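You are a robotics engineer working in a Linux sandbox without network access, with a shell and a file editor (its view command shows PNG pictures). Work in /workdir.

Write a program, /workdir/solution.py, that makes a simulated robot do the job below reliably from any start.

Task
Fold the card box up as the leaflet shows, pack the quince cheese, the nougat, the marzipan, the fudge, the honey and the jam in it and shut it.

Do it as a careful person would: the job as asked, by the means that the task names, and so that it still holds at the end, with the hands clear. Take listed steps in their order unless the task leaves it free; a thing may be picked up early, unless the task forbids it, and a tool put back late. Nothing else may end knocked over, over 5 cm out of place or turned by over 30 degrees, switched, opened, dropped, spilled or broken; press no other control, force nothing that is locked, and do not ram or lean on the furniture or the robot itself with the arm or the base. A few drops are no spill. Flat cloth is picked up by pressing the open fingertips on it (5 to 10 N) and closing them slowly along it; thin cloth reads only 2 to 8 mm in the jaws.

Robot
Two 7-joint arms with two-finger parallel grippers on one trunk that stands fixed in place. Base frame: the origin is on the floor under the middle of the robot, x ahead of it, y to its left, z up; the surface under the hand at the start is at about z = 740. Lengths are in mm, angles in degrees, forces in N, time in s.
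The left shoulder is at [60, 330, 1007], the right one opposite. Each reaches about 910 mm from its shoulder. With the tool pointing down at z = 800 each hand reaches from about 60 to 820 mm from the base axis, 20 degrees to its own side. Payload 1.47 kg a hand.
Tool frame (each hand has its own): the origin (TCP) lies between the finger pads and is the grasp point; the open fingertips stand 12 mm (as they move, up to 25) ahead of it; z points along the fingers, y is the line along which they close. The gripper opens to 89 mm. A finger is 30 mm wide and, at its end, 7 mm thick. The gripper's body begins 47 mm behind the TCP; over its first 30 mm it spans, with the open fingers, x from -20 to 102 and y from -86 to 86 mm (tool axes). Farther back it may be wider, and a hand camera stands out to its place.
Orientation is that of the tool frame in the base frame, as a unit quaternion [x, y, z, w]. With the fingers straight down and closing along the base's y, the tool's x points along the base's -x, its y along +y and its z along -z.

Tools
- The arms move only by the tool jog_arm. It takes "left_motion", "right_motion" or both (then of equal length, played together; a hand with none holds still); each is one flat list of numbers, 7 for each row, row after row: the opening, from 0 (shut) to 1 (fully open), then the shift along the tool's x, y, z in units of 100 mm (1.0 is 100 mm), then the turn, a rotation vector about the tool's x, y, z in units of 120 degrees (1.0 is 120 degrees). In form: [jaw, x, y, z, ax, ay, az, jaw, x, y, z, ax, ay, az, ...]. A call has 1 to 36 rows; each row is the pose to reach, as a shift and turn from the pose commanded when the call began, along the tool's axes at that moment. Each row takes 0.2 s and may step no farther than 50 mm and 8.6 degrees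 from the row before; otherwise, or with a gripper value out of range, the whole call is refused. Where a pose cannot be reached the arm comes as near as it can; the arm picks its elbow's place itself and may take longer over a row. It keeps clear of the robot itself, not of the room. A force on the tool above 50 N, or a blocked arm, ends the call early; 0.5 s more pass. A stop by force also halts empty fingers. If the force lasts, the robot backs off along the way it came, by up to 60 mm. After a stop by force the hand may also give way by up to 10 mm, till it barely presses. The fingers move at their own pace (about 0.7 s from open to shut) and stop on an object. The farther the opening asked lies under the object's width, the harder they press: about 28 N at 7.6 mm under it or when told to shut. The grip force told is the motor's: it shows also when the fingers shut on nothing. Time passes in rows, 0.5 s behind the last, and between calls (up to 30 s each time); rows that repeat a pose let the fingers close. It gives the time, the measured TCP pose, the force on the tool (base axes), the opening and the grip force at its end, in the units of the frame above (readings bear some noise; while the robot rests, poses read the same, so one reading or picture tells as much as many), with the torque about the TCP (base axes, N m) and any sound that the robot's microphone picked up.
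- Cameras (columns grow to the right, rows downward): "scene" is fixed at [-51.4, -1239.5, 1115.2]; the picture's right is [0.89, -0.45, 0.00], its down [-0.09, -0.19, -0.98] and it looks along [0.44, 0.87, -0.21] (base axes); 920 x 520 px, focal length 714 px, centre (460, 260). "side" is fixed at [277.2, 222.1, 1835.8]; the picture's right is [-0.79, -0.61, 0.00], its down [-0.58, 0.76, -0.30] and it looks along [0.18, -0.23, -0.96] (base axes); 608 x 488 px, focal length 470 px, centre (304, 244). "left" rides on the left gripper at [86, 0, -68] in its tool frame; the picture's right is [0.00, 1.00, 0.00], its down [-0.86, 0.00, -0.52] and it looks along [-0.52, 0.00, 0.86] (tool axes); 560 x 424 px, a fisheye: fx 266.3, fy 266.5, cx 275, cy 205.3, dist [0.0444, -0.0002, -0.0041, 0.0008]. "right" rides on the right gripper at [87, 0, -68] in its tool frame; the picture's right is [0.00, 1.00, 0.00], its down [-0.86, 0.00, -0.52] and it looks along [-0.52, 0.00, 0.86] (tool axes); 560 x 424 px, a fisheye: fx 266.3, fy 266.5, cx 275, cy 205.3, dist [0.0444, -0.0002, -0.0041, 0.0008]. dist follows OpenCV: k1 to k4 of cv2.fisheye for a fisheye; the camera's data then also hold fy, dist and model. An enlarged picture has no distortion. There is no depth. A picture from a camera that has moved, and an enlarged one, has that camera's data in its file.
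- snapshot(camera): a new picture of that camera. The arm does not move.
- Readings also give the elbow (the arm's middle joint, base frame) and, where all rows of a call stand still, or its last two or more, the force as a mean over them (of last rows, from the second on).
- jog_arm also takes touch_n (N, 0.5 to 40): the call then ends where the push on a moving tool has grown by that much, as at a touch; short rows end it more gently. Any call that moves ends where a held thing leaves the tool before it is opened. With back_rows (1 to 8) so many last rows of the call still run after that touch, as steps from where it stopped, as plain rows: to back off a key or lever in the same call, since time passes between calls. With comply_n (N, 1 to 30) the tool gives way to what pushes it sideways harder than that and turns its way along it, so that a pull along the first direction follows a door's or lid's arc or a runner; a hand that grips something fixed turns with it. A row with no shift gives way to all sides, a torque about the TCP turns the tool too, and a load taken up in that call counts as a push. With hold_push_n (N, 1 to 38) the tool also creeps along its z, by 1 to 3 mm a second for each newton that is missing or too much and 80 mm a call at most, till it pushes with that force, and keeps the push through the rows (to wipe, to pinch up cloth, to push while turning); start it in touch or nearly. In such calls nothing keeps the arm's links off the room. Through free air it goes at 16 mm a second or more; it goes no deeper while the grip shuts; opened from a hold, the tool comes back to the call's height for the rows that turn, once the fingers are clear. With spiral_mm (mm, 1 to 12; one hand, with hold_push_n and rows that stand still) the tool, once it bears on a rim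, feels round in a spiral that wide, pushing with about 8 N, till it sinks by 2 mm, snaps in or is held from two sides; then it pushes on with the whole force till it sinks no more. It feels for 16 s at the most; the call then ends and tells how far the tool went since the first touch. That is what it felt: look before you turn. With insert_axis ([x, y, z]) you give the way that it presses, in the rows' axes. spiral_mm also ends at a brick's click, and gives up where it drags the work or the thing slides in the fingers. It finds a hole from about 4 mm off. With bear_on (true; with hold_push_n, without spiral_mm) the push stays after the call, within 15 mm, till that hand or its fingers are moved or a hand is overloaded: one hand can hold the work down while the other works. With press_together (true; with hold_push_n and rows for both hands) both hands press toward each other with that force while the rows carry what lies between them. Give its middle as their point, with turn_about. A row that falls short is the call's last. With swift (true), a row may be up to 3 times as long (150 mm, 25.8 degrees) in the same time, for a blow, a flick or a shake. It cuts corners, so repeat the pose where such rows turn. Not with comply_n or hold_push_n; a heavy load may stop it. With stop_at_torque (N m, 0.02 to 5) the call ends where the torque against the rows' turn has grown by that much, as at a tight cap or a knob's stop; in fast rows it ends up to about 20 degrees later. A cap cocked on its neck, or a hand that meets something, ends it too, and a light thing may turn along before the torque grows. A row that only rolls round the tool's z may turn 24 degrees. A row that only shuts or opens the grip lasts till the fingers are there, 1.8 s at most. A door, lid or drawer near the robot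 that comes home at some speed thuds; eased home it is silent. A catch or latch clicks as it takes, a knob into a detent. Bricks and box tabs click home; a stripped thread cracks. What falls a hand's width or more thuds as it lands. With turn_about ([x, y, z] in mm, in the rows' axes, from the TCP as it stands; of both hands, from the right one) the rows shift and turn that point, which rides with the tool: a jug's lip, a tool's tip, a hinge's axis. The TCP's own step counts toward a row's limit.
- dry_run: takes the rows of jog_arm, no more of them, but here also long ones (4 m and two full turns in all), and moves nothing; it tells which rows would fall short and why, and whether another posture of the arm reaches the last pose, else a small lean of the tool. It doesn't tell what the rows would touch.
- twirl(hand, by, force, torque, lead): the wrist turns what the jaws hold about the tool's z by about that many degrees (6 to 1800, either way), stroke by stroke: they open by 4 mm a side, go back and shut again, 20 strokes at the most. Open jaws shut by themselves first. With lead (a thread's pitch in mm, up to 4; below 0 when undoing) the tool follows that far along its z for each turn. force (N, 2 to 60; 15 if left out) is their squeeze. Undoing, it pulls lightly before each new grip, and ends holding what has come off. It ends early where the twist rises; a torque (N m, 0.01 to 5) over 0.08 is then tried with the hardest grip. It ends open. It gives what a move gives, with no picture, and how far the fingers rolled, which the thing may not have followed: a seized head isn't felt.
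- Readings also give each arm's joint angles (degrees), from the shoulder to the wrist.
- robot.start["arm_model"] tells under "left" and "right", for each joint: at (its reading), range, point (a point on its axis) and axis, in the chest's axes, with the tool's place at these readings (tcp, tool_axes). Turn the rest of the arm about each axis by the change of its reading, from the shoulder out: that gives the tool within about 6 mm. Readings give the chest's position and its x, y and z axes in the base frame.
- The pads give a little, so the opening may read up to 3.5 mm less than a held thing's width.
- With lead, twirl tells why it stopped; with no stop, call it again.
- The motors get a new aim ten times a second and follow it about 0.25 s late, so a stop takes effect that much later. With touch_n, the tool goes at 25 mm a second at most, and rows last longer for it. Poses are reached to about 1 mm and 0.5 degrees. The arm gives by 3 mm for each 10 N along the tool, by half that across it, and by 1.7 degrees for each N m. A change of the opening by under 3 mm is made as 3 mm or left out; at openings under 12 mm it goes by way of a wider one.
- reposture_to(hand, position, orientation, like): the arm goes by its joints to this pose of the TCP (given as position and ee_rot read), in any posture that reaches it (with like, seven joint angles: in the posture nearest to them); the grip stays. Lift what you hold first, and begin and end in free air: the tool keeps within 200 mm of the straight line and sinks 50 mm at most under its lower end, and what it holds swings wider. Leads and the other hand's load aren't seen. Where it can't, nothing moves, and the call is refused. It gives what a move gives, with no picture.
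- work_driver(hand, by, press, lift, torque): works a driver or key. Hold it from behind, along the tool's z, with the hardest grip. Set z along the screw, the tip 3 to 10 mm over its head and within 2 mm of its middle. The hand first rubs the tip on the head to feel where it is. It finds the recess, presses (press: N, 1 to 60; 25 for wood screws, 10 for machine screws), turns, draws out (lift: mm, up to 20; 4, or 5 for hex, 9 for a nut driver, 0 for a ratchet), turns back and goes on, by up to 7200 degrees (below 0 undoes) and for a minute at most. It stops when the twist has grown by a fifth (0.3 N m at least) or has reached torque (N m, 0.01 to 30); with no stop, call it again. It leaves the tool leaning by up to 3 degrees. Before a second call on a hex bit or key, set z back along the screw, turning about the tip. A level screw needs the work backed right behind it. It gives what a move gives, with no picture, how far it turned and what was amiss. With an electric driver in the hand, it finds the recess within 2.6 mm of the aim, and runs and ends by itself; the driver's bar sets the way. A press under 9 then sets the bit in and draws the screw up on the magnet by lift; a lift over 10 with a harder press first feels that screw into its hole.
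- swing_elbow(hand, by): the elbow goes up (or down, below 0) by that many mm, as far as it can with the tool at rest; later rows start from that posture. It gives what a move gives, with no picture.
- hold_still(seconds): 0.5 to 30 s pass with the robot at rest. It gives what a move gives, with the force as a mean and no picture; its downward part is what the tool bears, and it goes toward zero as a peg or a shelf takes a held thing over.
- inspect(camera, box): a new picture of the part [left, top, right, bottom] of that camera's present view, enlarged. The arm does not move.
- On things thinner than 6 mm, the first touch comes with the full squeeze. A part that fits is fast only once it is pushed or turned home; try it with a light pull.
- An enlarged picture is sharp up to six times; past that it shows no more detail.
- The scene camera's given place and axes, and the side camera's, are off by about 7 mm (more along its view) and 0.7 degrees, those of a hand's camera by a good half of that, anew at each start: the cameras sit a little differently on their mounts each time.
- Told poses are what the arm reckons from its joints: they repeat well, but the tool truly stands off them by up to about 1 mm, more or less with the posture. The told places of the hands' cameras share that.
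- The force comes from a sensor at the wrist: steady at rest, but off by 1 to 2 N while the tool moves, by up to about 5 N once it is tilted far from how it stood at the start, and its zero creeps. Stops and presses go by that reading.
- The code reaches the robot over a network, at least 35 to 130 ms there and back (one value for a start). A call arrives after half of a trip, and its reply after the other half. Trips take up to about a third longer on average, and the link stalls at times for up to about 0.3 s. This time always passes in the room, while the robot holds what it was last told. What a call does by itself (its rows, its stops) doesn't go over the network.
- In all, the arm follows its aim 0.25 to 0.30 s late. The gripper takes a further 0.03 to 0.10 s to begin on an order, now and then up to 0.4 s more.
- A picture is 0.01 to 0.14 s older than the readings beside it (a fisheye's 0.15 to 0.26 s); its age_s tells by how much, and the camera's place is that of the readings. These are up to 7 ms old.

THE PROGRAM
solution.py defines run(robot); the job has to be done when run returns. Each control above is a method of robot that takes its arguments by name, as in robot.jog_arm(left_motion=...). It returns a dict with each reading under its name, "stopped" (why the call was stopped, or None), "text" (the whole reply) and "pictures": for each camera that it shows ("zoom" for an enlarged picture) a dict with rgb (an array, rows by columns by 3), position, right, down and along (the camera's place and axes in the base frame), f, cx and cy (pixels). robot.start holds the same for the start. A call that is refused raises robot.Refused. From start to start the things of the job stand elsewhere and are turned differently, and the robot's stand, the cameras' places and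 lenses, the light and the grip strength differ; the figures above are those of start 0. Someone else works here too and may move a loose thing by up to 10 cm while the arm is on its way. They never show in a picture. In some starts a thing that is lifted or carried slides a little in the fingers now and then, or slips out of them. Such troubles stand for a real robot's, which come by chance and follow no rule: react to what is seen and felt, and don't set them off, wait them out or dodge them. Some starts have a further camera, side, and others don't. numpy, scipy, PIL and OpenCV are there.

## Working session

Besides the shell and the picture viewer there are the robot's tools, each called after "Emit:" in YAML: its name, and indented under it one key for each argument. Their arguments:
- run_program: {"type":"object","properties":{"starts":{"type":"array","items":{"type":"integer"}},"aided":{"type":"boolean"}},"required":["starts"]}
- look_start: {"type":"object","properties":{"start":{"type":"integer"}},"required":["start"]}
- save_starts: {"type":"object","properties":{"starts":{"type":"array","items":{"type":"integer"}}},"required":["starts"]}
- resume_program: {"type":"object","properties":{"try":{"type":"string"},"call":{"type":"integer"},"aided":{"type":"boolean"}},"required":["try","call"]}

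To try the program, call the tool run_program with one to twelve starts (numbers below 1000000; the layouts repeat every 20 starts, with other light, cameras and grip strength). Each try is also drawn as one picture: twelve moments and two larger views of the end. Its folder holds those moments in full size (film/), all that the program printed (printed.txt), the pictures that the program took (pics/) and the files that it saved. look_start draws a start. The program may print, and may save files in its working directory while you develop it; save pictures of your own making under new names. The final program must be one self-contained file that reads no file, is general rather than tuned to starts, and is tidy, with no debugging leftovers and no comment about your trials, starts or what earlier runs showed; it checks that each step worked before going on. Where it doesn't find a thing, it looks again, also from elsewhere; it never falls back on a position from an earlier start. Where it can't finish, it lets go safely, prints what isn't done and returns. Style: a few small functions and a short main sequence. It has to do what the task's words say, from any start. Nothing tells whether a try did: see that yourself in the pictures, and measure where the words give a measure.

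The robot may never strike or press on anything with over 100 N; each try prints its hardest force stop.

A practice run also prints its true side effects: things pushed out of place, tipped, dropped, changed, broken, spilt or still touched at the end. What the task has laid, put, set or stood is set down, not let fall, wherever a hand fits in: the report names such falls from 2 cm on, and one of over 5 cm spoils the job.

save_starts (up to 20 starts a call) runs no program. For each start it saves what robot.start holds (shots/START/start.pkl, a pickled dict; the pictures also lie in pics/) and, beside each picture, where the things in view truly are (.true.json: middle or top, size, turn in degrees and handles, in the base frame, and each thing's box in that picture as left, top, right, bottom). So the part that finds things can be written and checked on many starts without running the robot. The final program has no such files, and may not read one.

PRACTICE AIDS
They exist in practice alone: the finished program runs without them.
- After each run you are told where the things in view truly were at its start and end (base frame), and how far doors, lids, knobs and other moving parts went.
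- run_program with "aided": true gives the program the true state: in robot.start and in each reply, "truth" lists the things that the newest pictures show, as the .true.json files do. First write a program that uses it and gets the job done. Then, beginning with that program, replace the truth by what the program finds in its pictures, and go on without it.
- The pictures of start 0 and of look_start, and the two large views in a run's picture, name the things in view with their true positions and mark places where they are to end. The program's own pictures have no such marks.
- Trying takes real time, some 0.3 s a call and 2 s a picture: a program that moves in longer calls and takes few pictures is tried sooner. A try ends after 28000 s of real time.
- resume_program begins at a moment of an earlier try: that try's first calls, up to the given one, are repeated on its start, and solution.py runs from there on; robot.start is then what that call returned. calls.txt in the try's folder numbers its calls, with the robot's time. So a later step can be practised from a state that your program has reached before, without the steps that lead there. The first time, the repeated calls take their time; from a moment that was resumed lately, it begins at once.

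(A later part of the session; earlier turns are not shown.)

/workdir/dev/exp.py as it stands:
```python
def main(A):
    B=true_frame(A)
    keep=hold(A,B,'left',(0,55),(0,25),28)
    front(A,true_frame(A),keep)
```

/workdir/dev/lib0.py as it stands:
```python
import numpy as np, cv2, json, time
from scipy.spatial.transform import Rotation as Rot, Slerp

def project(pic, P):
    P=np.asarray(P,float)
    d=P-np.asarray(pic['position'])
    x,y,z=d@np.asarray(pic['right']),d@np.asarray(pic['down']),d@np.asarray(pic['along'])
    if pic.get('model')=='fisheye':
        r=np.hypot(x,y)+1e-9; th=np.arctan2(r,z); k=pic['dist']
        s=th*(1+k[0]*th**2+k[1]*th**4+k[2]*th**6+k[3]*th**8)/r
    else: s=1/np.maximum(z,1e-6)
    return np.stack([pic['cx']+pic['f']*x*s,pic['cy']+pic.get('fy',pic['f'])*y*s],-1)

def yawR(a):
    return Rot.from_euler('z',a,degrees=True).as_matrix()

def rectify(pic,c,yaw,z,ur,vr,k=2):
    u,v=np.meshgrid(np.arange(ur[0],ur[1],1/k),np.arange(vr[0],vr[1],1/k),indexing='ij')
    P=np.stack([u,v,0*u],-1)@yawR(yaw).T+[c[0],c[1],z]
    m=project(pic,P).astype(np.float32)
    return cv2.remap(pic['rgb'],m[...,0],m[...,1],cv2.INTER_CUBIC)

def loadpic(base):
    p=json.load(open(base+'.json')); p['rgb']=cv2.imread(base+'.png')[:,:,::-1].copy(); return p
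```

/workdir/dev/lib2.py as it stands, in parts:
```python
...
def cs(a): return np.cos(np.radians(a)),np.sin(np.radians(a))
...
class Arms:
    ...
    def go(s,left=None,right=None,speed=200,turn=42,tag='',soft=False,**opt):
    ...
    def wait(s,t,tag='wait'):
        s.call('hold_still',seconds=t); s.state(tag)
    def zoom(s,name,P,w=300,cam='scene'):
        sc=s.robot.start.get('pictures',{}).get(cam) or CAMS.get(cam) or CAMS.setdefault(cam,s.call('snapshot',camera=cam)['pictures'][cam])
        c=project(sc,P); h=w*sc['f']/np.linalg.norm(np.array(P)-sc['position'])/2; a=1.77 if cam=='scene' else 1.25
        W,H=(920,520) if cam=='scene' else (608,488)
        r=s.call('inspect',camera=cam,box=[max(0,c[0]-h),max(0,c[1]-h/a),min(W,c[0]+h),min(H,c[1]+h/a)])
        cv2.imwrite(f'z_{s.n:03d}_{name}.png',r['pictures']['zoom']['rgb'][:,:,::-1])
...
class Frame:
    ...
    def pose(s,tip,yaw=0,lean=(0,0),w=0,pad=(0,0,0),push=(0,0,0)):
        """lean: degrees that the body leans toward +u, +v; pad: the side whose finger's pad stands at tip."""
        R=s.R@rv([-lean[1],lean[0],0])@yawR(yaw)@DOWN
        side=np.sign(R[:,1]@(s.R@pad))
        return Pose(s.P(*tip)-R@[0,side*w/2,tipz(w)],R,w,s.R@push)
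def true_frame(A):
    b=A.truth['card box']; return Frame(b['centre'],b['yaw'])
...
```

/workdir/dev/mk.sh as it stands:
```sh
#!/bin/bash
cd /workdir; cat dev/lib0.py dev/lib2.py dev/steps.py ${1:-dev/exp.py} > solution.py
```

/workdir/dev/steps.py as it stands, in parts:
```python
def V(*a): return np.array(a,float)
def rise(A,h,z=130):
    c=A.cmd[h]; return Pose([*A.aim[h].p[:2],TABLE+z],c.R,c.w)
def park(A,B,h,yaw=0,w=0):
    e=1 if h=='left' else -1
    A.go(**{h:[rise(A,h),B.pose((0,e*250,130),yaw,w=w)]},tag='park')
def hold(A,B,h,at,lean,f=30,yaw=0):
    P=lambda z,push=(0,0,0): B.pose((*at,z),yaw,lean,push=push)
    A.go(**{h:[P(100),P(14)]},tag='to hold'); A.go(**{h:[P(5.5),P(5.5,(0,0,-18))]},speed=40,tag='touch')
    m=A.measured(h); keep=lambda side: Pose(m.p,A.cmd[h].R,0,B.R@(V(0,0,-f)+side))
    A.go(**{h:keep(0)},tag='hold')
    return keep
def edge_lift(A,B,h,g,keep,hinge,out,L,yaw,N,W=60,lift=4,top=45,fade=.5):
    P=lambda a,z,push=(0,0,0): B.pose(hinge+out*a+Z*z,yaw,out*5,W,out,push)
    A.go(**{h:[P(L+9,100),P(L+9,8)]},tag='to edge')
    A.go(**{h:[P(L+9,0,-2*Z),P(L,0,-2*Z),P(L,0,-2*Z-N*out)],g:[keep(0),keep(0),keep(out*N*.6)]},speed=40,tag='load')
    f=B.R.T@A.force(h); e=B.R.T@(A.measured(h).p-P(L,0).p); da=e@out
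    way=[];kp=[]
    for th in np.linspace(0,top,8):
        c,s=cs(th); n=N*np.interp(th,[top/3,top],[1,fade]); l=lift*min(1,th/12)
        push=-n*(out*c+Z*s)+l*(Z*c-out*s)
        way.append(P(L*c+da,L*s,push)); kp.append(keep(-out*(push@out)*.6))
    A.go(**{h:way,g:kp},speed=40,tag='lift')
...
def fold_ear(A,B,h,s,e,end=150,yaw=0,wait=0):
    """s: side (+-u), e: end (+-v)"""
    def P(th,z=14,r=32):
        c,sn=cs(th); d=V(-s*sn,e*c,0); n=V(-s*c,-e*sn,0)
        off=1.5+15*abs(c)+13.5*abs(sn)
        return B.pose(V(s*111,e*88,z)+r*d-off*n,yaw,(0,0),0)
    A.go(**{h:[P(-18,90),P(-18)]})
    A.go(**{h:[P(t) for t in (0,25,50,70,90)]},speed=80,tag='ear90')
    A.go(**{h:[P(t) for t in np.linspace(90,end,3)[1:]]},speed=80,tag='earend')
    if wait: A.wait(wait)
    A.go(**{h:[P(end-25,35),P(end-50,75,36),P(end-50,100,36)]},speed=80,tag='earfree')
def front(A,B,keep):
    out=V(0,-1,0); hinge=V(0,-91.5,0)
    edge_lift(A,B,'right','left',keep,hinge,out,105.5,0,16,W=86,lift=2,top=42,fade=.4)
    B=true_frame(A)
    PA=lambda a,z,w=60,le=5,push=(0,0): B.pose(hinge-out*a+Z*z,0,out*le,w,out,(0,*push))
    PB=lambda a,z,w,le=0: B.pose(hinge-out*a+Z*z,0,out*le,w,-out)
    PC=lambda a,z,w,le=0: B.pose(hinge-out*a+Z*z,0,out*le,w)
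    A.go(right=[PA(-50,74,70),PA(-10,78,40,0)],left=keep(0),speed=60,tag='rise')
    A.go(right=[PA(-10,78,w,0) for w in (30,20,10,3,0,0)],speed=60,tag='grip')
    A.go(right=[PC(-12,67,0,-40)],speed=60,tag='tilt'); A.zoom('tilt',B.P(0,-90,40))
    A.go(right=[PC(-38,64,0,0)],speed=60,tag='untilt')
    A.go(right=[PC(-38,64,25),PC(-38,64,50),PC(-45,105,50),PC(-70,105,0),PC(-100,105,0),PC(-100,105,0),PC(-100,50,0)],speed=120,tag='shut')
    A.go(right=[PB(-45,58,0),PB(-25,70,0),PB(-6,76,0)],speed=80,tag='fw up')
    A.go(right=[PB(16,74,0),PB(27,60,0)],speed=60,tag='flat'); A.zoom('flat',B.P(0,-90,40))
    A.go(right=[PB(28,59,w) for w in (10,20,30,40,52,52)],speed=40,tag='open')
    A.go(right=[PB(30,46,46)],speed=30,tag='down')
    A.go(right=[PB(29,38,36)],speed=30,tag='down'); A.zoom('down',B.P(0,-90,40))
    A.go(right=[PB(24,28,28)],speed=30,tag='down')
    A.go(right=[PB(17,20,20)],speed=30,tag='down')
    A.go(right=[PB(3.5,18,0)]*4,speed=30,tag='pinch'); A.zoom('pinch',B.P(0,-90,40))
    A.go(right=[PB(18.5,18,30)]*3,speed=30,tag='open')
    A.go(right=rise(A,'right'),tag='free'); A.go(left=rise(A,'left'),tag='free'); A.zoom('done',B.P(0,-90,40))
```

```bash
cd /workdir; ls runs | tail -30; ls start0/pics; ls tmp; cat dev/mont.py; cat dev/last; cat $(dev/last)/log.txt | cut -c1-220 | tail -20
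```

```text
002_start10
003_start17
004_start10
005_start10
006_start10
007_start10
008_start10
009_start10
010_start10
011_start10
012_start10
013_start10
014_start10
015_start10
016_start11
017_start11
018_start11
019_start11
020_start11
021_start11
022_start11
023_start11
024_start11
025_start11
026_start11
027_start11
000_left.json
000_left.png
000_right.json
000_right.png
000_scene.json
000_scene.png
000_side.json
000_side.png
all_left.png
all_right.png
all_scene.png
all_side.png
data.txt
full.txt
g.png
leaf.png
log.txt
m.png
plan.png
rect.png
z_008_up.png
z_010_tilt.png
z_011_flat.png
z_011_up.png
z_013_flat.png
z_014_flat.png
z_015_down.png
z_015_flat.png
z_017_down.png
z_018_down.png
z_019_down.png
z_019_pinch.png
z_021_pinch.png
z_022_done.png
z_022_flat.png
z_022_pinch.png
z_023_pinch.png
z_025_done.png
z_026_done.png
z_026_down.png
z_027_done.png
z_030_pinch.png
z_034_done.png
z_035_ears.png
z_036_ears.png
z_040_up.png
z_041_up.png
z_043_flat.png
z_044_flat.png
z_047_down.png
z_048_down.png
z_051_pinch.png
z_052_pinch.png
z_054_done.png
z_055_done.png
import sys,glob,cv2,numpy as np,os
d=sorted(glob.glob('/workdir/runs/*'),key=os.path.getmtime)[-1] if len(sys.argv)<2 or sys.argv[1]=='-' else glob.glob('/workdir/runs/'+sys.argv[1]+'*')[0]
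pat=sys.argv[2] if len(sys.argv)>2 else 'z_*'
W=int(sys.argv[3]) if len(sys.argv)>3 else 600
fs=sorted(glob.glob(d+'/'+pat+'.png')); ims=[]
for f in fs:
    i=cv2.imread(f); i=cv2.resize(i,(W,int(W*i.shape[0]/i.shape[1])),interpolation=cv2.INTER_AREA)
    cv2.putText(i,os.path.basename(f)[2:-4],(5,18),0,0.6,(0,255,255),2); ims.append(i)
n=min(len(ims),max(1,1800//W)); rows=[]
for r in range(0,len(ims),n):
    g=ims[r:r+n]; h=max(i.shape[0] for i in g)
    g=[cv2.copyMakeBorder(i,0,h-i.shape[0],0,0,0) for i in g]+[np.zeros((h,W,3),np.uint8)]*(n-len(g)); rows.append(np.hstack(g))
cv2.imwrite('/workdir/tmp/m.png',np.vstack(rows)); print(d,len(fs))
#!/bin/bash
ls -dt /workdir/runs/* | head -1
#1 t107 to hold | (419,19)y0 fw=1 Lfe=53 Ls=73 Rbe=-1 Rfe=54 Rs=74 | L:e(-2,0,-0)w0 R:w30 
#2 t108 touch | (419,19)y0 fw=1 Lfe=53 Ls=73 Rbe=-1 Rfe=54 Rs=74 | L:e(-1,0,-2)F(-0,-0,13)w0 R:w30 
#3 t109 hold | (419,19)y0 fw=1 Lfe=53 Ls=73 Rbe=-1 Rfe=54 Rs=74 | L:F(-0,2,27)w0 R:w30 
#4 t111 to edge | (419,19)y0 fw=1 Lfe=53 Rbe=-1 Rfe=54 | L:F(-0,2,28)w0 R:w86 
#5 t113 load | (419,19)y0 Lfe=53 Rbe=-1 Rfe=54 | L:F(-0,10,27)w0 R:e(0,1,-1)F(2,-14,2)w89 
#6 t117 lift | (419,19)y0 fw=29 iw=13 Lfe=55 Rbe=-1 Rfe=56 wt=14 | L:F(1,3,24)w0 R:e(0,1,-1)F(1,-4,1)w87 
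#7 t118 rise | (419,19)y0 fw=36 iw=14 Lfe=64 Rbe=-1 Rfe=64 wt=75 | L:F(-1,1,27)w0 R:F(0,-3,1)w40 
#8 t120 grip | (419,19)y0 fw=36 iw=13 Lfe=65 Rbe=-1 Rfe=64 wt=76 | L:F(-1,2,27)w0 R:F(1,-2,2)w0 
#9 t122 tilt | (419,19)y0 fw=15 iw=3 Lfe=53 Rbe=-1 Rfe=54 wt=42 | L:F(-2,2,5)w0 R:w0 stopped in row 5 (right hand): the held thing left the tool;
ABORT tilt
```

View /workdir/start0/pics/000_scene.png

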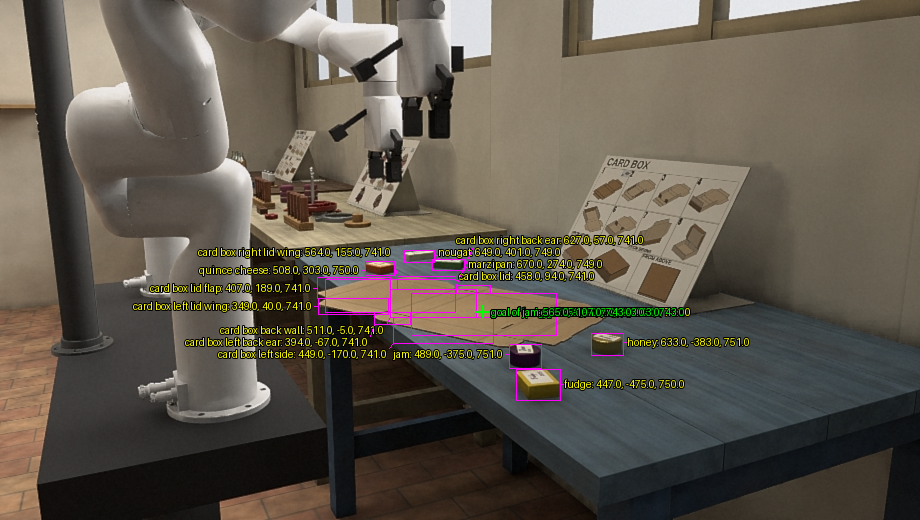

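View /workdir/tmp/leaf.png

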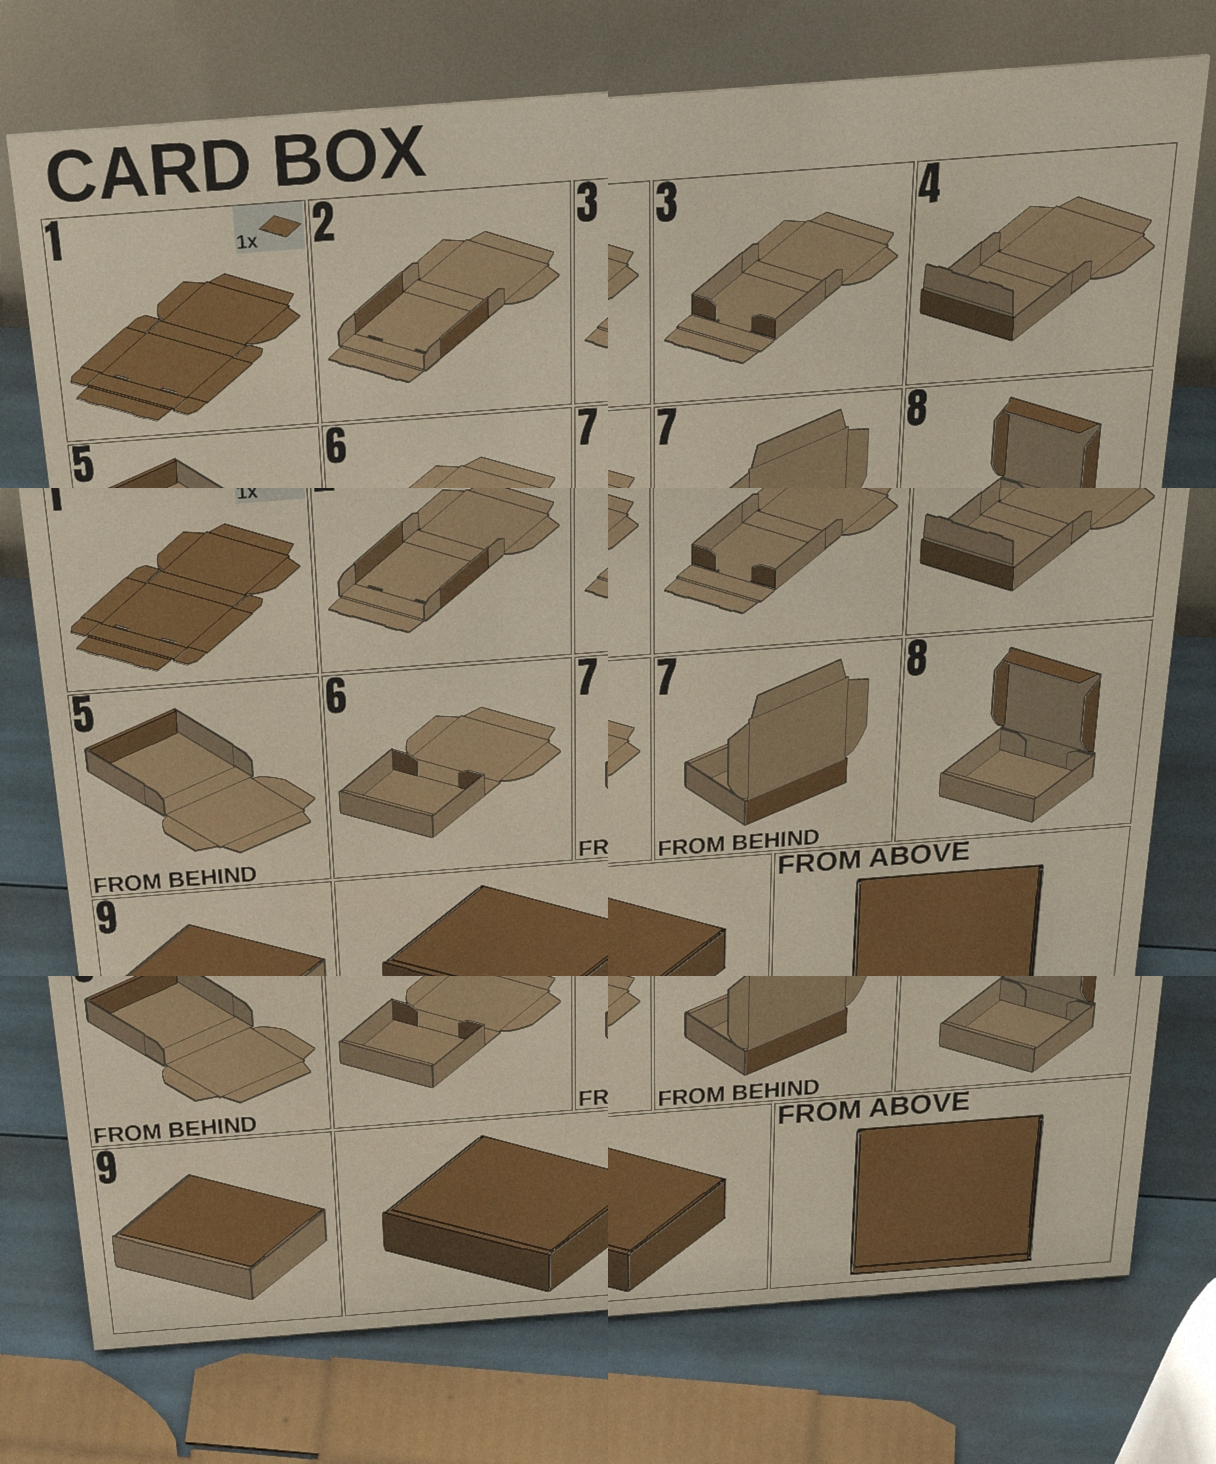

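```bash
cd /workdir; cat runs/025_start11/log.txt | cut -c1-200; python3 dev/mont.py 025 'z_*' 600
```

```text
#1 t116 to hold | (419,19)y0 fw=4 Lfe=84 Ls=73 Rbe=-1 Rfe=85 Rs=74 | L:w0 R:w30 
#2 t117 touch | (419,18)y0 fw=4 Lfe=84 Ls=73 Rbe=-1 Rfe=85 Rs=74 | L:e(-1,-1,-2)F(0,-1,12)w0 R:w30 
#3 t118 hold | (419,18)y0 fw=4 Lfe=84 Ls=73 Rbe=-1 Rfe=85 Rs=74 | L:F(-2,4,28)w0 R:w30 
#4 t119 to edge | (419,18)y0 fw=4 iw=-1 Lfe=84 Rbe=-1 Rfe=85 wt=-1 | L:F(-1,2,27)w0 R:w86 
#5 t121 load | (419,18)y0 fw=4 iw=-1 Lfe=84 Rbe=-1 Rfe=85 wt=-1 | L:F(-2,12,28)w0 R:e(0,2,-1)F(1,-12,2)w88 
#6 t123 lift | (419,18)y0 fw=19 iw=9 Lfe=84 Rbe=-1 Rfe=85 wt=10 | L:F(-1,8,26)w0 R:e(0,2,-1)F(2,-8,2)w88 
#7 t124 lean | (419,18)y0 fw=18 iw=9 Lfe=84 Rbe=-1 Rfe=85 wt=10 | L:F(-2,7,27)w0 R:e(0,1,-1)F(2,-8,2)w87 
#8 t126 knee | (419,18)y0 fw=4 iw=25 Lfe=84 Rbe=-1 Rfe=85 wt=34 | L:F(-1,8,26)w0 R:F(0,-7,5)w88 
#9 t128 rise | (419,18)y0 fw=54 iw=19 Lfe=84 Rbe=-1 Rfe=85 wt=60 | L:F(-2,4,28)w0 R:F(-1,-2,2)w60 
#10 t131 shut | (419,18)y0 iw=16 Lfe=84 Rbe=-1 Rfe=85 wt=42 | L:F(-2,3,27)w0 R:e(1,-5,6)F(-6,-12,17)w0 
#11 t133 fw up | (419,18)y0 fw=45 iw=22 Lfe=84 Rbe=-1 Rfe=85 wt=70 | L:F(-2,3,28)w0 R:F(-0,-2,0)w0 
#12 t135 flat | (419,18)y0 fw=68 iw=23 Lfe=106 Rbe=-1 Rfe=105 wt=73 | L:F(-2,3,28)w0 R:e(1,4,7)F(-4,1,12)w0 
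#15 t137 open | (419,18)y0 fw=69 iw=24 Lfe=108 Rbe=-1 Rfe=107 wt=76 | L:F(-2,3,28)w0 R:e(1,3,4)F(-2,1,7)w48 
#16 t138 down | (419,18)y0 fw=71 iw=26 Lfe=118 Rbe=-1 Rfe=115 wt=84 | L:F(-2,3,28)w0 R:e(1,4,6)F(-2,2,9)w46 
#17 t139 down | (419,18)y0 fw=72 iw=27 Lfe=119 Rbe=-1 Rfe=117 wt=84 | L:F(-2,3,27)w0 R:e(1,1,14)F(-9,-8,28)w42 
#19 t140 down | (420,19)y0 fw=76 iw=19 Lfe=109 Rbe=-1 Rfe=107 wt=85 | L:F(-3,2,6)w0 R:e(3,2,27)F(-2,-0,7)w28 stopped in row 2 (right hand): the force on the tool passed 
ABORT down
/workdir/runs/025_start11 3
```

View /workdir/tmp/m.png

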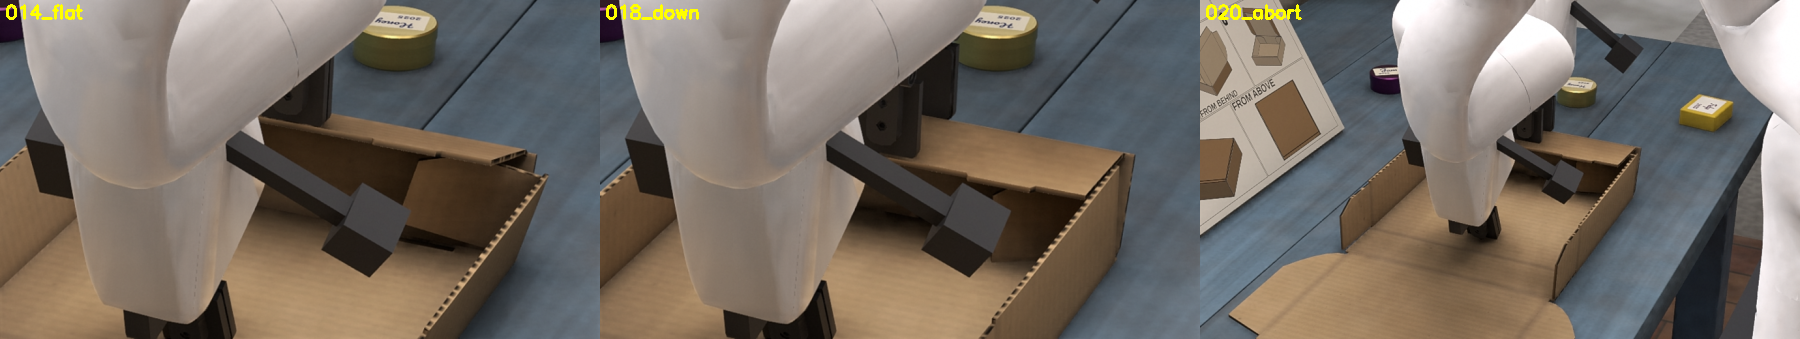

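```bash
cd /workdir; cat runs/020_start11/log.txt | cut -c1-170 | sed -n 8,60p; echo; cat runs/026_start11/log.txt | cut -c1-170 | sed -n 1,40p
```

```text
#8 t16 over | (422,17)y-1 Rs=134 | L:F(-8,6,44)w0 R:e(-3,1,-1)F(2,-0,4)w60 
#9 t24 wait | (423,17)y-1 Rbe=-1 Rfe=-1 Rs=135 | L:F(-7,5,43)w0 R:e(-3,0,-1)F(2,-0,4)w60 
#10 t25 back | (423,17)y-1 Rbe=-1 Rfe=-1 Rs=79 | L:F(-4,5,41)w0 R:w60 
#11 t28 park | (423,17)y-1 Rs=79 | L:F(-4,4,40)w0 R:w60 
#12 t30 free | (420,17)y-1 Rfe=-1 Rs=79 | L:w0 R:w60 
#13 t32 to hold | (420,17)y-1 Rbe=-1 Rfe=-1 Rs=79 | L:w0 R:w60 
#14 t33 hold | (420,17)y-1 Rbe=-1 Rfe=-1 Rs=79 | L:F(-4,2,29)w0 R:w60 
#15 t36 to edge | (420,17)y-1 Rbe=-1 Rfe=-1 Rs=79 | L:F(-4,2,29)w0 R:w60 
#16 t38 load | (420,17)y-1 Rbe=-1 Rfe=-1 Rs=79 | L:F(6,2,28)w0 R:e(3,0,0)F(-14,0,2)w63 
#17 t40 lift | (423,16)y0 Ls=43 Rbe=-1 Rfe=-1 Rs=79 | L:F(4,0,27)w0 R:e(0,-2,-2)F(-9,-3,2)w62 
#18 t42 over | (423,16)y0 Ls=133 Rbe=-1 Rs=79 | L:F(1,1,27)w0 R:e(2,1,1)F(-1,0,3)w61 
#19 t49 wait | (423,16)y0 Ls=133 Rbe=-1 Rs=79 | L:F(1,1,27)w0 R:e(2,0,0)F(-2,0,3)w61 
#20 t51 back | (423,16)y0 Ls=78 Rbe=-1 Rfe=-1 Rs=79 | L:F(-1,0,27)w0 R:w60 
#21 t53 park | (423,16)y0 Ls=78 Rbe=-1 Rfe=-1 Rs=79 | L:F(-2,1,29)w0 R:w60 
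#22 t54 free | (420,18)y0 Ls=78 Rbe=-1 Rfe=-1 Rs=79 | L:w0 R:w60 
#23 t57 park | (420,18)y0 Ls=78 Rbe=-1 Rfe=-1 Rs=79 | L:w0 R:w0 
#24 t58 to hold | (420,18)y0 Ls=78 Rbe=-1 Rs=79 | L:w0 R:w0 
#25 t60 hold | (420,18)y0 Ls=78 Rbe=-1 Rs=79 | L:e(0,1,-2)F(-0,0,17)w0 R:w0 
#26 t63  | (420,18)y0 Ls=78 Rbe=-1 Rfe=-1 Rs=79 | L:e(0,1,-2)F(0,-0,17)w0 R:w0 
#27 t65 ear90 | (420,18)y0 Rbe=-1 Rfe=89 Rs=90 | L:e(0,1,-2)F(-0,-0,17)w0 R:w0 
#28 t67 earend | (420,18)y0 Ls=78 Rbe=-1 Rfe=146 Rs=75 | L:e(0,1,-2)F(0,-0,17)w0 R:w0 
#29 t73 wait | (420,18)y0 Ls=78 Rbe=-1 Rfe=145 Rs=75 | L:e(0,1,-2)F(0,0,16)w0 R:w0 
#30 t75 earfree | (420,18)y0 Ls=78 Rbe=-1 Rfe=85 Rs=74 | L:e(0,1,-2)F(0,0,17)w0 R:w0 
#31 t78  | (420,18)y0 Ls=78 Rbe=-1 Rs=74 | L:e(0,1,-2)F(-0,0,17)w0 R:w0 
#32 t80 ear90 | (420,18)y0 Lfe=89 Ls=88 Rbe=-1 | L:e(0,1,-2)F(-0,-0,16)w0 R:w0 
#33 t82 earend | (420,18)y0 Lfe=145 Ls=75 Rbe=-1 Rs=74 | L:e(0,1,-2)F(0,0,17)w0 R:w0 
#34 t88 wait | (420,18)y0 Lfe=144 Ls=75 Rbe=-1 Rs=74 | L:e(0,1,-2)F(0,-0,17)w0 R:w0 
#35 t91 earfree | (420,18)y0 Lfe=84 Ls=73 Rbe=-1 Rs=74 | L:e(0,1,-2)F(0,-0,17)w0 R:w0 
#37 t92 to edge | (420,18)y0 Lfe=84 Rbe=-1 Rfe=85 | L:e(0,1,-2)F(-0,-0,17)w0 R:w60 
#38 t94 load | (420,18)y0 Lfe=84 Rbe=-1 Rfe=85 | L:e(0,1,-2)F(-0,7,19)w0 R:F(-1,-8,5)w62 
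#39 t98 lift | (420,18)y0 fw=4 iw=-1 Lfe=84 Rbe=-1 Rfe=85 wt=-1 | L:e(0,1,-2)F(-1,4,19)w0 R:e(-0,3,0)w60 
#40 t100 fw up | (420,18)y0 fw=4 Lfe=84 Ls=73 Rbe=-1 Rfe=85 wt=-1 | L:e(0,1,-2)F(-0,-0,17)w0 R:w60 
#42 t101 over | (420,18)y0 fw=4 Lfe=84 Ls=73 Rbe=-1 Rfe=85 Rs=74 | L:e(0,1,-2)F(0,-0,17)w0 R:w40 
#43 t102 flat | (420,18)y0 fw=4 Lfe=84 Ls=73 Rbe=-1 Rfe=85 wt=-1 | L:e(0,1,-2)F(-0,-0,17)w0 R:w30 
#45 t104 shut | (420,18)y0 fw=4 Lfe=84 Ls=73 Rbe=-1 Rfe=85 wt=-1 | L:e(0,1,-2)F(-0,-0,17)w0 R:w0 
#46 t106 open | (420,18)y0 fw=4 iw=-1 Lfe=84 Rbe=-1 Rfe=85 wt=-1 | L:e(0,1,-2)F(0,-0,17)w0 R:w39 
#47 t107 down | (420,18)y0 fw=4 iw=-1 Lfe=84 Rbe=-1 Rfe=85 wt=-1 | L:e(0,1,-2)F(-0,-0,17)w0 R:w36 
#49 t109 down | (420,18)y0 fw=4 iw=-1 Lfe=84 Rbe=-1 Rfe=85 wt=-1 | L:e(0,1,-2)F(0,-0,17)w0 R:w29 
#50 t110 down | (420,18)y0 fw=4 iw=-1 Lfe=84 Rbe=-1 Rfe=85 wt=-1 | L:e(0,1,-2)F(0,-0,17)w0 R:w20 
#51 t111 pinch | (420,18)y0 fw=4 iw=-1 Lfe=84 Rbe=-1 Rfe=85 wt=-1 | L:e(0,1,-2)F(0,-0,17)w0 R:w0 
#53 t113 open | (420,18)y0 fw=4 iw=-1 Lfe=84 Rbe=-1 Rfe=85 wt=-1 | L:e(0,1,-2)F(0,-0,17)w0 R:w30 
#54 t114 free | (419,19)y0 fw=4 iw=-1 Lfe=84 Rbe=-1 Rfe=85 wt=-1 | L:w0 R:w30 

#1 t57 park | (420,18)y0 Ls=78 Rbe=-1 Rfe=-1 Rs=79 | L:w0 R:w0 
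#2 t58 to hold | (420,18)y0 Ls=78 Rbe=-1 Rs=79 | L:w0 R:w0 
#3 t60 touch | (420,18)y0 Ls=78 Rbe=-1 Rs=79 | L:e(-0,0,-1)F(-1,-0,11)w0 R:w0 
#4 t60 hold | (420,18)y0 Ls=78 Rbe=-1 Rs=79 | L:F(-2,-0,24)w0 R:w0 
#5 t64  | (420,18)y0 Ls=78 Rbe=-1 Rfe=-1 Rs=79 | L:F(-2,0,25)w0 R:w0 
#6 t66 ear90 | (420,18)y0 Rbe=-1 Rfe=89 Rs=90 | L:F(-2,0,25)w0 R:w0 
#7 t66 earend | (420,18)y0 Rbe=-1 Rfe=110 Rs=86 | L:F(-2,-0,24)w0 R:F(0,-1,0)w0 
#8 t68 earfree | (420,18)y0 Ls=78 Rbe=-1 Rfe=54 Rs=74 | L:F(-2,-0,25)w0 R:e(-1,0,1)w0 
#9 t71  | (420,18)y0 Ls=78 Rbe=-1 Rs=74 | L:F(-2,-0,25)w0 R:w0 
#10 t73 ear90 | (420,18)y0 Lfe=88 Ls=89 Rbe=-1 | L:F(-2,-0,25)w0 R:w0 
#11 t74 earend | (420,18)y0 Lfe=108 Ls=86 Rbe=-1 | L:F(-1,0,24)w0 R:e(-1,-1,0)F(-0,-1,0)w0 
#12 t76 earfree | (420,18)y0 Lfe=53 Ls=73 Rbe=-1 Rs=74 | L:F(-2,0,25)w0 R:w0 
#13 t78 to edge | (420,18)y0 Lfe=53 Rbe=-1 Rfe=54 | L:F(-2,-0,25)w0 R:w86 
#14 t79 load | (420,18)y0 Lfe=53 Rbe=-1 Rfe=54 | L:F(-1,9,25)w0 R:F(2,-12,-0)w89 
#15 t82 lift | (420,18)y0 fw=14 iw=12 Lfe=53 Rbe=-1 Rfe=54 wt=13 | L:F(-1,7,23)w0 R:e(-1,2,-1)F(1,-7,1)w88 
#16 t83 lean | (420,18)y0 fw=1 Lfe=53 Rbe=-1 Rfe=54 | L:F(-2,6,26)w0 R:e(-2,6,-1)w86 
#17 t84 knee | (420,18)y0 fw=1 Lfe=53 Rbe=-1 Rfe=54 | L:F(-2,7,27)w0 R:e(-1,3,0)w86 
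#18 t86 rise | (420,18)y0 fw=1 Lfe=53 Ls=73 Rbe=-1 Rfe=54 | L:F(-2,-0,25)w0 R:e(-2,0,0)w60 
#19 t89 shut | (420,18)y0 fw=1 Ls=73 Rbe=-1 Rs=74 | L:F(-2,0,25)w0 R:w0 
#20 t92 fw up | (420,18)y0 fw=1 Lfe=53 Rbe=-1 Rfe=54 | L:F(-2,-0,25)w0 R:w0 
#21 t93 flat | (420,18)y0 fw=1 Lfe=53 Ls=73 Rbe=-1 Rfe=54 | L:F(-2,-0,25)w0 R:w0 
#24 t95 open | (420,18)y0 fw=1 Lfe=53 Rbe=-1 Rfe=54 | L:F(-1,0,25)w0 R:w52 
#25 t97 down | (420,18)y0 fw=1 Lfe=53 Rbe=-1 Rfe=54 | L:F(-2,0,25)w0 R:w46 
#26 t98 down | (420,18)y0 fw=1 Lfe=53 Rbe=-1 Rfe=54 | L:F(-2,0,25)w0 R:w36 
#28 t99 down | (420,18)y0 fw=1 Lfe=53 Rbe=-1 Rfe=54 | L:F(-2,0,25)w0 R:w28 
#29 t100 down | (420,18)y0 fw=1 Lfe=53 Rbe=-1 Rfe=54 | L:F(-2,0,25)w0 R:w19 
#30 t102 pinch | (420,18)y0 fw=1 Lfe=53 Rbe=-1 Rfe=54 | L:F(-2,0,25)w0 R:w0 
#32 t103 open | (420,18)y0 fw=1 Lfe=53 Rbe=-1 Rfe=54 | L:F(-1,0,25)w0 R:w30 
#33 t104 free | (420,18)y0 fw=1 Lfe=53 Ls=73 Rbe=-1 Rfe=54 Rs=74 | L:F(-1,0,24)w0 R:w30 
#34 t106 free | (419,19)y0 fw=1 Lfe=53 Rbe=-1 Rfe=54 | L:e(1,-1,1)w0 R:w30 
```

```bash
cd /workdir; for r in 012 013 014 015; do echo == $r; cat runs/${r}_*/log.txt | cut -c1-150 | tail -22; done
```

```text
== 012
#15 t20  | (605,36,741)y1 Ls=28 Rbe=1 | L:e(11.2,0.1,20.8)F(9.2,-0.3,21.6)w0 R:e(-11.8,2.6,-2.6)F(-17.3,-2.7,3.9)w89 
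#16 t21  | (605,36,741)y1 Ls=41 Rbe=1 | L:e(11.2,0.1,20.8)F(9.1,-0.3,21.6)w0 R:e(-9.2,4.0,0.6)F(-13.8,0.0,5.4)w89 
#17 t22  | (605,36,741)y1 Ls=53 Rbe=1 | L:e(11.2,0.1,20.8)F(9.0,-0.2,21.7)w0 R:e(-7.1,4.2,3.4)F(-12.2,0.1,9.0)w89 
#19 t24  | (605,36,741)y1 Ls=23 Rbe=1 | L:e(11.0,0.1,20.8)F(7.7,0.0,22.6)w0 R:w89 
#20 t25  | (605,36,741)y1 Ls=23 Rbe=1 | L:e(10.9,0.1,20.8)F(7.5,0.3,22.5)w0 R:w60 
#21 t26  | (605,36,741)y1 Ls=23 Rbe=1 | L:e(10.8,0.1,20.8)F(7.2,0.1,22.7)w0 R:e(0.1,-0.0,1.4)F(-0.3,0.1,1.0)w60 
#22 t28  | (605,36,741)y1 Ls=23 Rbe=1 | L:e(10.7,0.1,20.9)F(6.8,0.4,22.9)w0 R:w60 
#23 t29  | (605,36,741)y1 Ls=23 Rbe=1 | L:e(10.6,0.1,20.9)F(7.0,0.4,22.8)w0 R:w60 
#24 t31  | (605,36,741)y1 Ls=43 Rbe=1 | L:e(10.6,-0.1,21.0)F(6.8,0.4,22.9)w0 R:e(-3.8,1.3,0.3)F(-7.1,-0.3,2.2)w62 
#25 t32  | (604,36,741)y1 Ls=24 Rbe=1 | L:e(10.5,-0.1,21.0)F(6.6,0.6,23.1)w0 R:w60 
#26 t34  | (611,38,741)y2 Ls=58 Rbe=1 | L:e(12.5,2.6,21.0)F(8.2,3.2,22.8)w0 R:e(-3.9,1.0,0.6)F(-6.6,0.2,2.2)w61 
#27 t36  | (611,38,741)y2 Ls=26 Rbe=1 | L:e(12.1,2.5,21.0)F(7.5,3.3,23.0)w0 R:w60 
#28 t38  | (611,38,741)y2 Ls=26 Rbe=1 | L:e(11.8,2.3,20.9)F(6.8,3.5,23.3)w0 R:w60 
#29 t39  | (611,38,741)y2 Ls=26 Rbe=1 | L:e(11.7,2.2,20.9)F(7.0,3.3,23.2)w0 R:w60 
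#30 t41  | (611,38,741)y2 Ls=26 Rbe=1 | L:e(11.5,2.1,20.9)F(6.3,3.5,23.4)w0 R:w60 
#31 t42  | (611,38,741)y2 Ls=26 Rbe=1 | L:e(11.4,2.1,21.0)F(6.2,3.5,23.6)w0 R:w60 
#32 t44  | (610,37,741)y2 Ls=26 Rbe=1 | L:e(11.3,2.0,21.0)F(5.9,3.5,23.7)w0 R:w60 
#33 t46  | (610,37,741)y2 Ls=26 Rbe=1 | L:e(11.2,2.0,20.9)F(5.8,3.5,23.8)w0 R:w60 
#34 t48  | (610,37,741)y2 Ls=26 Rbe=1 | L:e(11.1,2.0,20.9)F(5.5,3.6,23.9)w0 R:w60 
#35 t49  | (610,37,741)y2 Ls=26 Rbe=1 | L:e(11.0,1.9,20.9)F(5.5,3.5,23.7)w0 R:w60 
#37 t54  | (610,37,741)y2 Ls=26 Rbe=1 | L:e(10.7,1.8,20.9)F(5.2,3.5,24.0)w0 R:w60 
#38 t75  | (609,36,741)y2 Ls=26 Rbe=1 | L:e(9.8,1.2,21.1)F(4.2,3.4,24.3)w0 R:w60 
== 013
#6 t64  | (612,37,741)y3 Ls=33 Rbe=1 | L:F(6.3,3.5,23.5)w0 R:w0 
#7 t66  | (612,37,741)y3 Ls=32 Rbe=1 | L:F(5.8,3.4,23.8)w0 R:w0 
#8 t68  | (612,36,741)y3 Ls=32 Rbe=1 | L:F(5.6,3.5,24.0)w0 R:w0 
#9 t69  | (612,36,741)y3 Ls=32 Rbe=1 | L:F(5.4,3.5,24.0)w0 R:w0 
#10 t80  | (612,36,741)y3 Ls=32 Rbe=1 | L:F(5.0,3.5,24.1)w0 R:w0 
#11 t81  | (612,36,741)y3 Ls=32 Rbe=1 | L:F(4.7,3.3,24.1)w0 R:w0 
#12 t83  | (612,36,741)y3 Ls=32 Rbe=1 | L:F(4.3,3.4,24.4)w0 R:w0 
#13 t84  | (612,36,741)y3 Ls=32 Rbe=1 | L:F(4.5,3.4,24.2)w0 R:w0 
#14 t86  | (611,36,741)y3 Ls=32 Rbe=1 | L:F(4.0,3.5,24.5)w0 R:w0 
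#15 t88  | (611,36,741)y3 Ls=32 Rbe=1 | L:F(4.1,3.4,24.4)w0 R:w0 
#16 t90  | (611,36,741)y3 Ls=31 Rbe=1 | L:F(3.8,3.5,24.5)w0 R:w0 
#17 t91  | (611,36,741)y3 Ls=31 Rbe=1 | L:F(3.9,3.4,24.6)w0 R:w0 
#18 t93  | (611,36,741)y3 Ls=31 Rbe=1 | L:F(3.9,3.3,24.4)w0 R:w0 
#19 t95  | (611,35,741)y3 Ls=31 Rbe=1 | L:F(4.0,3.2,24.3)w0 R:w0 
#20 t97  | (611,35,741)y3 Ls=31 Rbe=1 | L:F(4.0,3.2,24.2)w0 R:w0 
#21 t98  | (611,35,741)y3 Ls=31 Rbe=1 | L:F(3.8,3.2,24.3)w0 R:w0 
#22 t100  | (611,35,741)y3 Ls=31 Rbe=1 | L:F(3.1,3.3,24.7)w0 R:w0 
#23 t102  | (611,35,741)y3 Ls=31 Rbe=1 | L:F(3.5,3.2,24.6)w0 R:w0 
#24 t103  | (611,35,741)y3 Ls=31 Rbe=1 | L:F(3.1,3.5,24.9)w0 R:w0 
#25 t109  | (611,35,741)y3 Ls=31 Rbe=1 | L:F(3.3,3.2,24.8)w0 R:w0 
#26 t110  | (611,35,741)y3 Ls=31 Rbe=1 | L:F(3.1,3.1,24.8)w0 R:w0 
#27 t112  | (611,35,741)y3 Ls=31 Rbe=1 | L:F(3.2,3.2,24.9)w0 R:w0 
== 014
#6 t65  | (612,36,741)y3 Ls=81 Rbe=1 | L:F(6.4,3.3,23.6)w0 R:e(-1.1,-0.9,-0.5)F(-3.9,-0.5,0.5)w0 
#7 t76  | (612,36,741)y3 Ls=82 Rbe=1 | L:F(6.0,3.3,23.7)w0 R:e(-0.9,-1.5,-0.4)F(-3.5,-0.9,0.4)w0 
#8 t78  | (612,36,741)y3 Ls=47 Rbe=1 | L:F(5.1,3.6,24.3)w0 R:w0 
#9 t79  | (612,36,741)y3 Ls=81 Rbe=1 | L:F(5.4,3.2,23.9)w0 R:F(-3.3,-0.7,-1.1)w0 
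#10 t81  | (612,36,741)y3 Ls=47 Rbe=1 | L:F(5.4,3.3,24.0)w0 R:w0 
#11 t82  | (612,36,741)y3 Ls=98 Rbe=1 | L:F(5.4,3.2,24.0)w0 R:e(-1.4,-0.1,0.5)F(-5.1,-0.8,2.2)w0 
#12 t84  | (612,35,741)y3 Ls=50 Rbe=1 | L:F(5.0,3.4,24.3)w0 R:w0 
#13 t86  | (612,35,741)y3 Ls=121 Rbe=1 | L:F(5.3,3.2,23.8)w0 R:e(-1.3,0.2,0.9)F(-5.4,-0.4,1.6)w0 
#14 t88  | (612,35,741)y3 Ls=60 Rbe=1 | L:F(4.4,3.3,24.6)w0 R:w0 
#15 t91  | (612,35,741)y3 Lfe=-6 Ls=138 Rbe=1 | L:F(5.4,3.0,23.6)w0 R:e(-4.2,0.4,2.5)F(-11.7,-2.4,7.3)w0 
#16 t92  | (612,35,741)y3 Ls=70 Rbe=1 | L:F(4.6,3.4,24.4)w0 R:w0 
#17 t95  | (612,35,741)y3 Lfe=-20 Ls=145 Rbe=1 | L:F(6.2,2.7,22.9)w0 R:e(-6.6,0.5,8.3)F(-21.3,-7.2,20.6)w0 
#18 t97  | (612,35,741)y3 Lfe=-12 Ls=77 Rbe=1 | L:F(5.1,3.1,24.2)w0 R:w0 
#19 t100  | (613,36,741)y4 Lfe=-42 Ls=152 Rbe=1 | L:F(7.5,2.9,22.3)w0 R:e(-7.1,1.1,13.2)F(-24.7,-10.0,29.1)w0 
#22 t102  | (613,35,741)y4 Lbe=-36 Lfe=-36 Ls=84 Rbe=1 | L:F(5.8,3.6,23.9)w0 R:w0 
#23 t105  | (613,35,741)y4 Lbe=-78 Lfe=-78 Ls=161 Rbe=1 | L:F(7.3,3.0,22.5)w0 R:e(-6.2,0.6,9.2)F(-21.7,-7.4,23.0)w0 
#25 t107  | (613,35,741)y4 Lbe=-38 Lfe=-38 Ls=88 Rbe=1 | L:F(5.8,3.6,23.9)w0 R:w0 
#26 t109  | (613,35,741)y4 Lbe=-78 Lfe=-78 Ls=161 Rbe=1 | L:F(7.2,3.0,22.6)w0 R:e(-6.1,0.0,9.2)F(-22.2,-9.1,23.0)w0 
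#27 t120  | (614,36,741)y4 Lbe=-79 Lfe=-79 Ls=161 Rbe=1 | L:e(1.0,0.9,-0.1)F(7.8,3.1,22.4)w0 R:e(-5.0,0.1,9.1)F(-21.1,-8.6,22.5)w0 
#29 t122  | (614,35,741)y4 Lbe=-45 Lfe=-45 Ls=96 Rbe=1 | L:e(1.0,0.9,0.0)F(6.4,3.7,23.7)w0 R:w0 
#30 t128  | (614,35,741)y4 Lbe=-45 Lfe=-45 Ls=96 Rbe=1 | L:F(5.8,3.7,23.9)w0 R:w0 
#31 t148  | (613,34,741)y4 Lbe=-45 Lfe=-45 Ls=96 Rbe=1 | L:F(4.6,3.6,24.4)w0 R:w0 
== 015
#5 t64  | (613,37,741)y3 Ls=59 Rbe=1 | L:F(6.7,3.2,23.5)w0 R:w0 
#6 t65  | (613,37,741)y3 Ls=120 Rbe=1 | L:F(6.5,3.2,23.7)w0 R:e(-1.3,0.3,0.9)F(-4.7,0.4,2.0)w0 
#7 t69  | (612,36,741)y3 Ls=121 Rbe=1 | L:F(6.7,3.1,23.5)w0 R:F(-4.5,0.3,2.1)w0 
#8 t70  | (612,36,741)y3 Ls=69 Rbe=1 | L:F(6.0,3.3,23.9)w0 R:w0 
#9 t72  | (612,36,741)y3 Ls=121 Rbe=1 | L:F(5.9,3.3,23.8)w0 R:e(-1.1,0.1,0.7)F(-4.4,0.2,2.0)w0 
#10 t79  | (612,36,741)y3 Ls=122 Rbe=1 | L:F(5.8,3.1,23.8)w0 R:F(-4.2,0.6,2.0)w0 
#11 t81  | (612,36,741)y3 Ls=72 Rbe=1 | L:F(5.4,3.3,24.1)w0 R:w0 
#12 t83  | (612,36,741)y3 Ls=122 Rbe=1 | L:F(5.3,3.3,24.0)w0 R:F(-4.0,0.0,1.9)w0 
#13 t103  | (612,35,741)y3 Ls=122 Rbe=1 | L:F(5.0,3.0,24.0)w0 R:F(-4.0,-0.5,2.0)w0 
#14 t105  | (612,35,741)y3 Ls=72 Rbe=1 | L:F(4.7,2.9,24.3)w0 R:w0 
#15 t106  | (612,35,741)y3 Ls=121 Rbe=1 | L:F(4.7,3.0,24.3)w0 R:e(-1.4,0.3,0.6)F(-4.2,0.7,1.5)w0 
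#16 t137  | (612,34,741)y4 Ls=122 Rbe=1 | L:F(4.3,2.7,24.3)w0 R:e(-0.8,-1.3,0.2)F(-4.2,0.2,1.8)w0 
#17 t138  | (612,34,741)y4 Ls=72 Rbe=1 | L:e(-1.1,-0.8,0.0)F(3.8,2.6,24.5)w0 R:w0 
#18 t140  | (612,34,741)y4 Ls=121 Rbe=1 | L:e(-1.1,-0.8,0.0)F(3.7,2.6,24.5)w0 R:e(-1.5,0.2,0.6)F(-3.8,-0.2,2.2)w0 
#19 t171  | (612,33,741)y4 Ls=121 Rbe=1 | L:e(-1.3,-1.2,0.0)F(3.7,2.3,24.4)w0 R:F(-3.8,-0.3,2.2)w0 
#20 t172  | (612,33,741)y4 Ls=72 Rbe=1 | L:e(-1.4,-1.2,0.0)F(3.3,2.2,24.7)w0 R:w0 
#21 t174  | (612,33,741)y4 Ls=133 Rbe=1 | L:e(-1.4,-1.2,0.0)F(3.2,2.3,24.5)w0 R:e(-1.0,0.6,0.6)F(-4.2,0.9,2.6)w0 
#22 t176  | (612,33,741)y4 Ls=74 Rbe=1 | L:e(-1.4,-1.2,0.0)F(3.5,2.0,24.6)w0 R:w0 
#23 t177  | (611,33,741)y4 Ls=133 Rbe=1 | L:e(-1.5,-1.3,0.0)F(3.0,2.0,24.7)w0 R:e(-1.6,0.8,0.7)F(-4.1,0.2,2.4)w0 
#24 t188  | (611,33,741)y4 Ls=133 Rbe=1 | L:e(-1.5,-1.5,-0.1)F(3.2,1.9,24.5)w0 R:e(-1.3,0.4,0.5)F(-4.0,0.2,2.2)w0 
#25 t189  | (611,33,741)y4 Ls=79 Rbe=1 | L:e(-1.5,-1.5,-0.1)F(3.1,1.9,24.5)w0 R:w0 
#26 t220  | (611,32,741)y4 Ls=79 Rbe=1 | L:e(-2.0,-1.9,-0.1)F(2.5,1.9,24.9)w0 R:w0 
```

```bash
cd /workdir; python3 - <<'E'
s=open('dev/steps.py').read()
i=s.index("    A.go(**{h:[P(end-25,35)"); j=s.index("def front")
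s=s[:i]+"    A.go(**{h:[P(t) for t in (90,65,end*.4-8)]+[P(end*.4-12,90)]},speed=100,tag='earfree')\n"+'''def front(A,B,keep):
    out=V(0,-1,0); hinge=V(0,-91.5,0); knee=V(0,-143.5,0); W=86
    edge_lift(A,B,'right','left',keep,knee,out,53.5,0,20,W=W)
    B=true_frame(A)
    def P(th,r,le,f=5):
        c,sn=cs(th); n=Z*c-out*sn
        return B.pose(knee+Z*1.5+r*(out*c+Z*sn)-1.5*n,0,out*le,W,out,f*n)
    A.go(right=[P(60,42,5),P(90,36,8)],left=keep(out*3),speed=60,tag='knee90')
    A.go(right=[P(110,38,14),P(128,40,20)],speed=60,tag='over'); A.zoom('over',B.P(0,-90,40))
    A.wait(4)
    A.go(right=[P(100,40,12,3),P(65,45,8,0)],left=keep(0),speed=80,tag='back')
    edge_lift(A,B,'right','left',keep,hinge,out,55,0,18,W=W,start=30)
    A.zoom('lift',B.P(0,-90,40))
    B=true_frame(A)
    PA=lambda a,z,w=W,le=5,push=(0,0): B.pose(hinge-out*a+Z*z,0,out*le,w,out,(0,*push))
    A.go(right=[PA(-22,40,W,8,(5,2)),PA(-2,40,W,12,(7,0))],left=keep(out*4),speed=60,tag='up'); A.zoom('up',B.P(0,-90,40))
    A.go(right=[PA(-2,38,W,42,(7,0))],speed=60,tag='lean')
    A.go(right=[PA(-2,38,w,42,(7,0)) for w in (76,66,56,50,50)],speed=60,tag='close'); A.zoom('close',B.P(0,-90,40))
    A.go(right=[PA(-2,38,44,22,(5,-4))],speed=40,tag='flat'); A.zoom('flat',B.P(0,-90,40))
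    A.go(right=[PA(-2,36,38,10,(3,-6))],speed=40,tag='down')
    A.go(right=[PA(-2,30,30,4,(2,-6))],speed=40,tag='down'); A.zoom('down',B.P(0,-90,40))
    A.go(right=[PA(-2,22,18,0,(1,-3))],speed=40,tag='down')
    PC=lambda a,z,w,le=0: B.pose(hinge-out*a+Z*z,0,out*le,w)
    A.go(right=[PC(3.5,18,0)]*4,left=keep(0),speed=30,tag='pinch'); A.zoom('pinch',B.P(0,-90,40))
    A.go(right=[PC(3.5,18,30)]*3,speed=30,tag='open')
    A.go(right=rise(A,'right'),tag='free'); A.go(left=rise(A,'left'),tag='free'); A.zoom('done',B.P(0,-90,40))
'''
s=s.replace("top=45,fade=.5):","top=45,fade=.5,start=100):").replace("[P(L+9,100),P(L+9,8)]","[P(L+9+(start<50)*12,start),P(L+9,8)]")
open('dev/steps.py','w').write(s)
open('dev/exp.py','w').write('''def main(A):
    B=true_frame(A)
    park(A,B,'right',0,0)
    keep=hold(A,B,'left',(0,55),(0,25),32)
    B=true_frame(A)
    for s in (1,-1): fold_ear(A,B,'right',s,-1,120)
    front(A,true_frame(A),keep)
''')
E
dev/mk.sh; python3 dev/fake.py 11
```

```text
up: clearance 21 L.link R.link
lean: clearance 32 L.link R.finger
time 52.400000000000006
```

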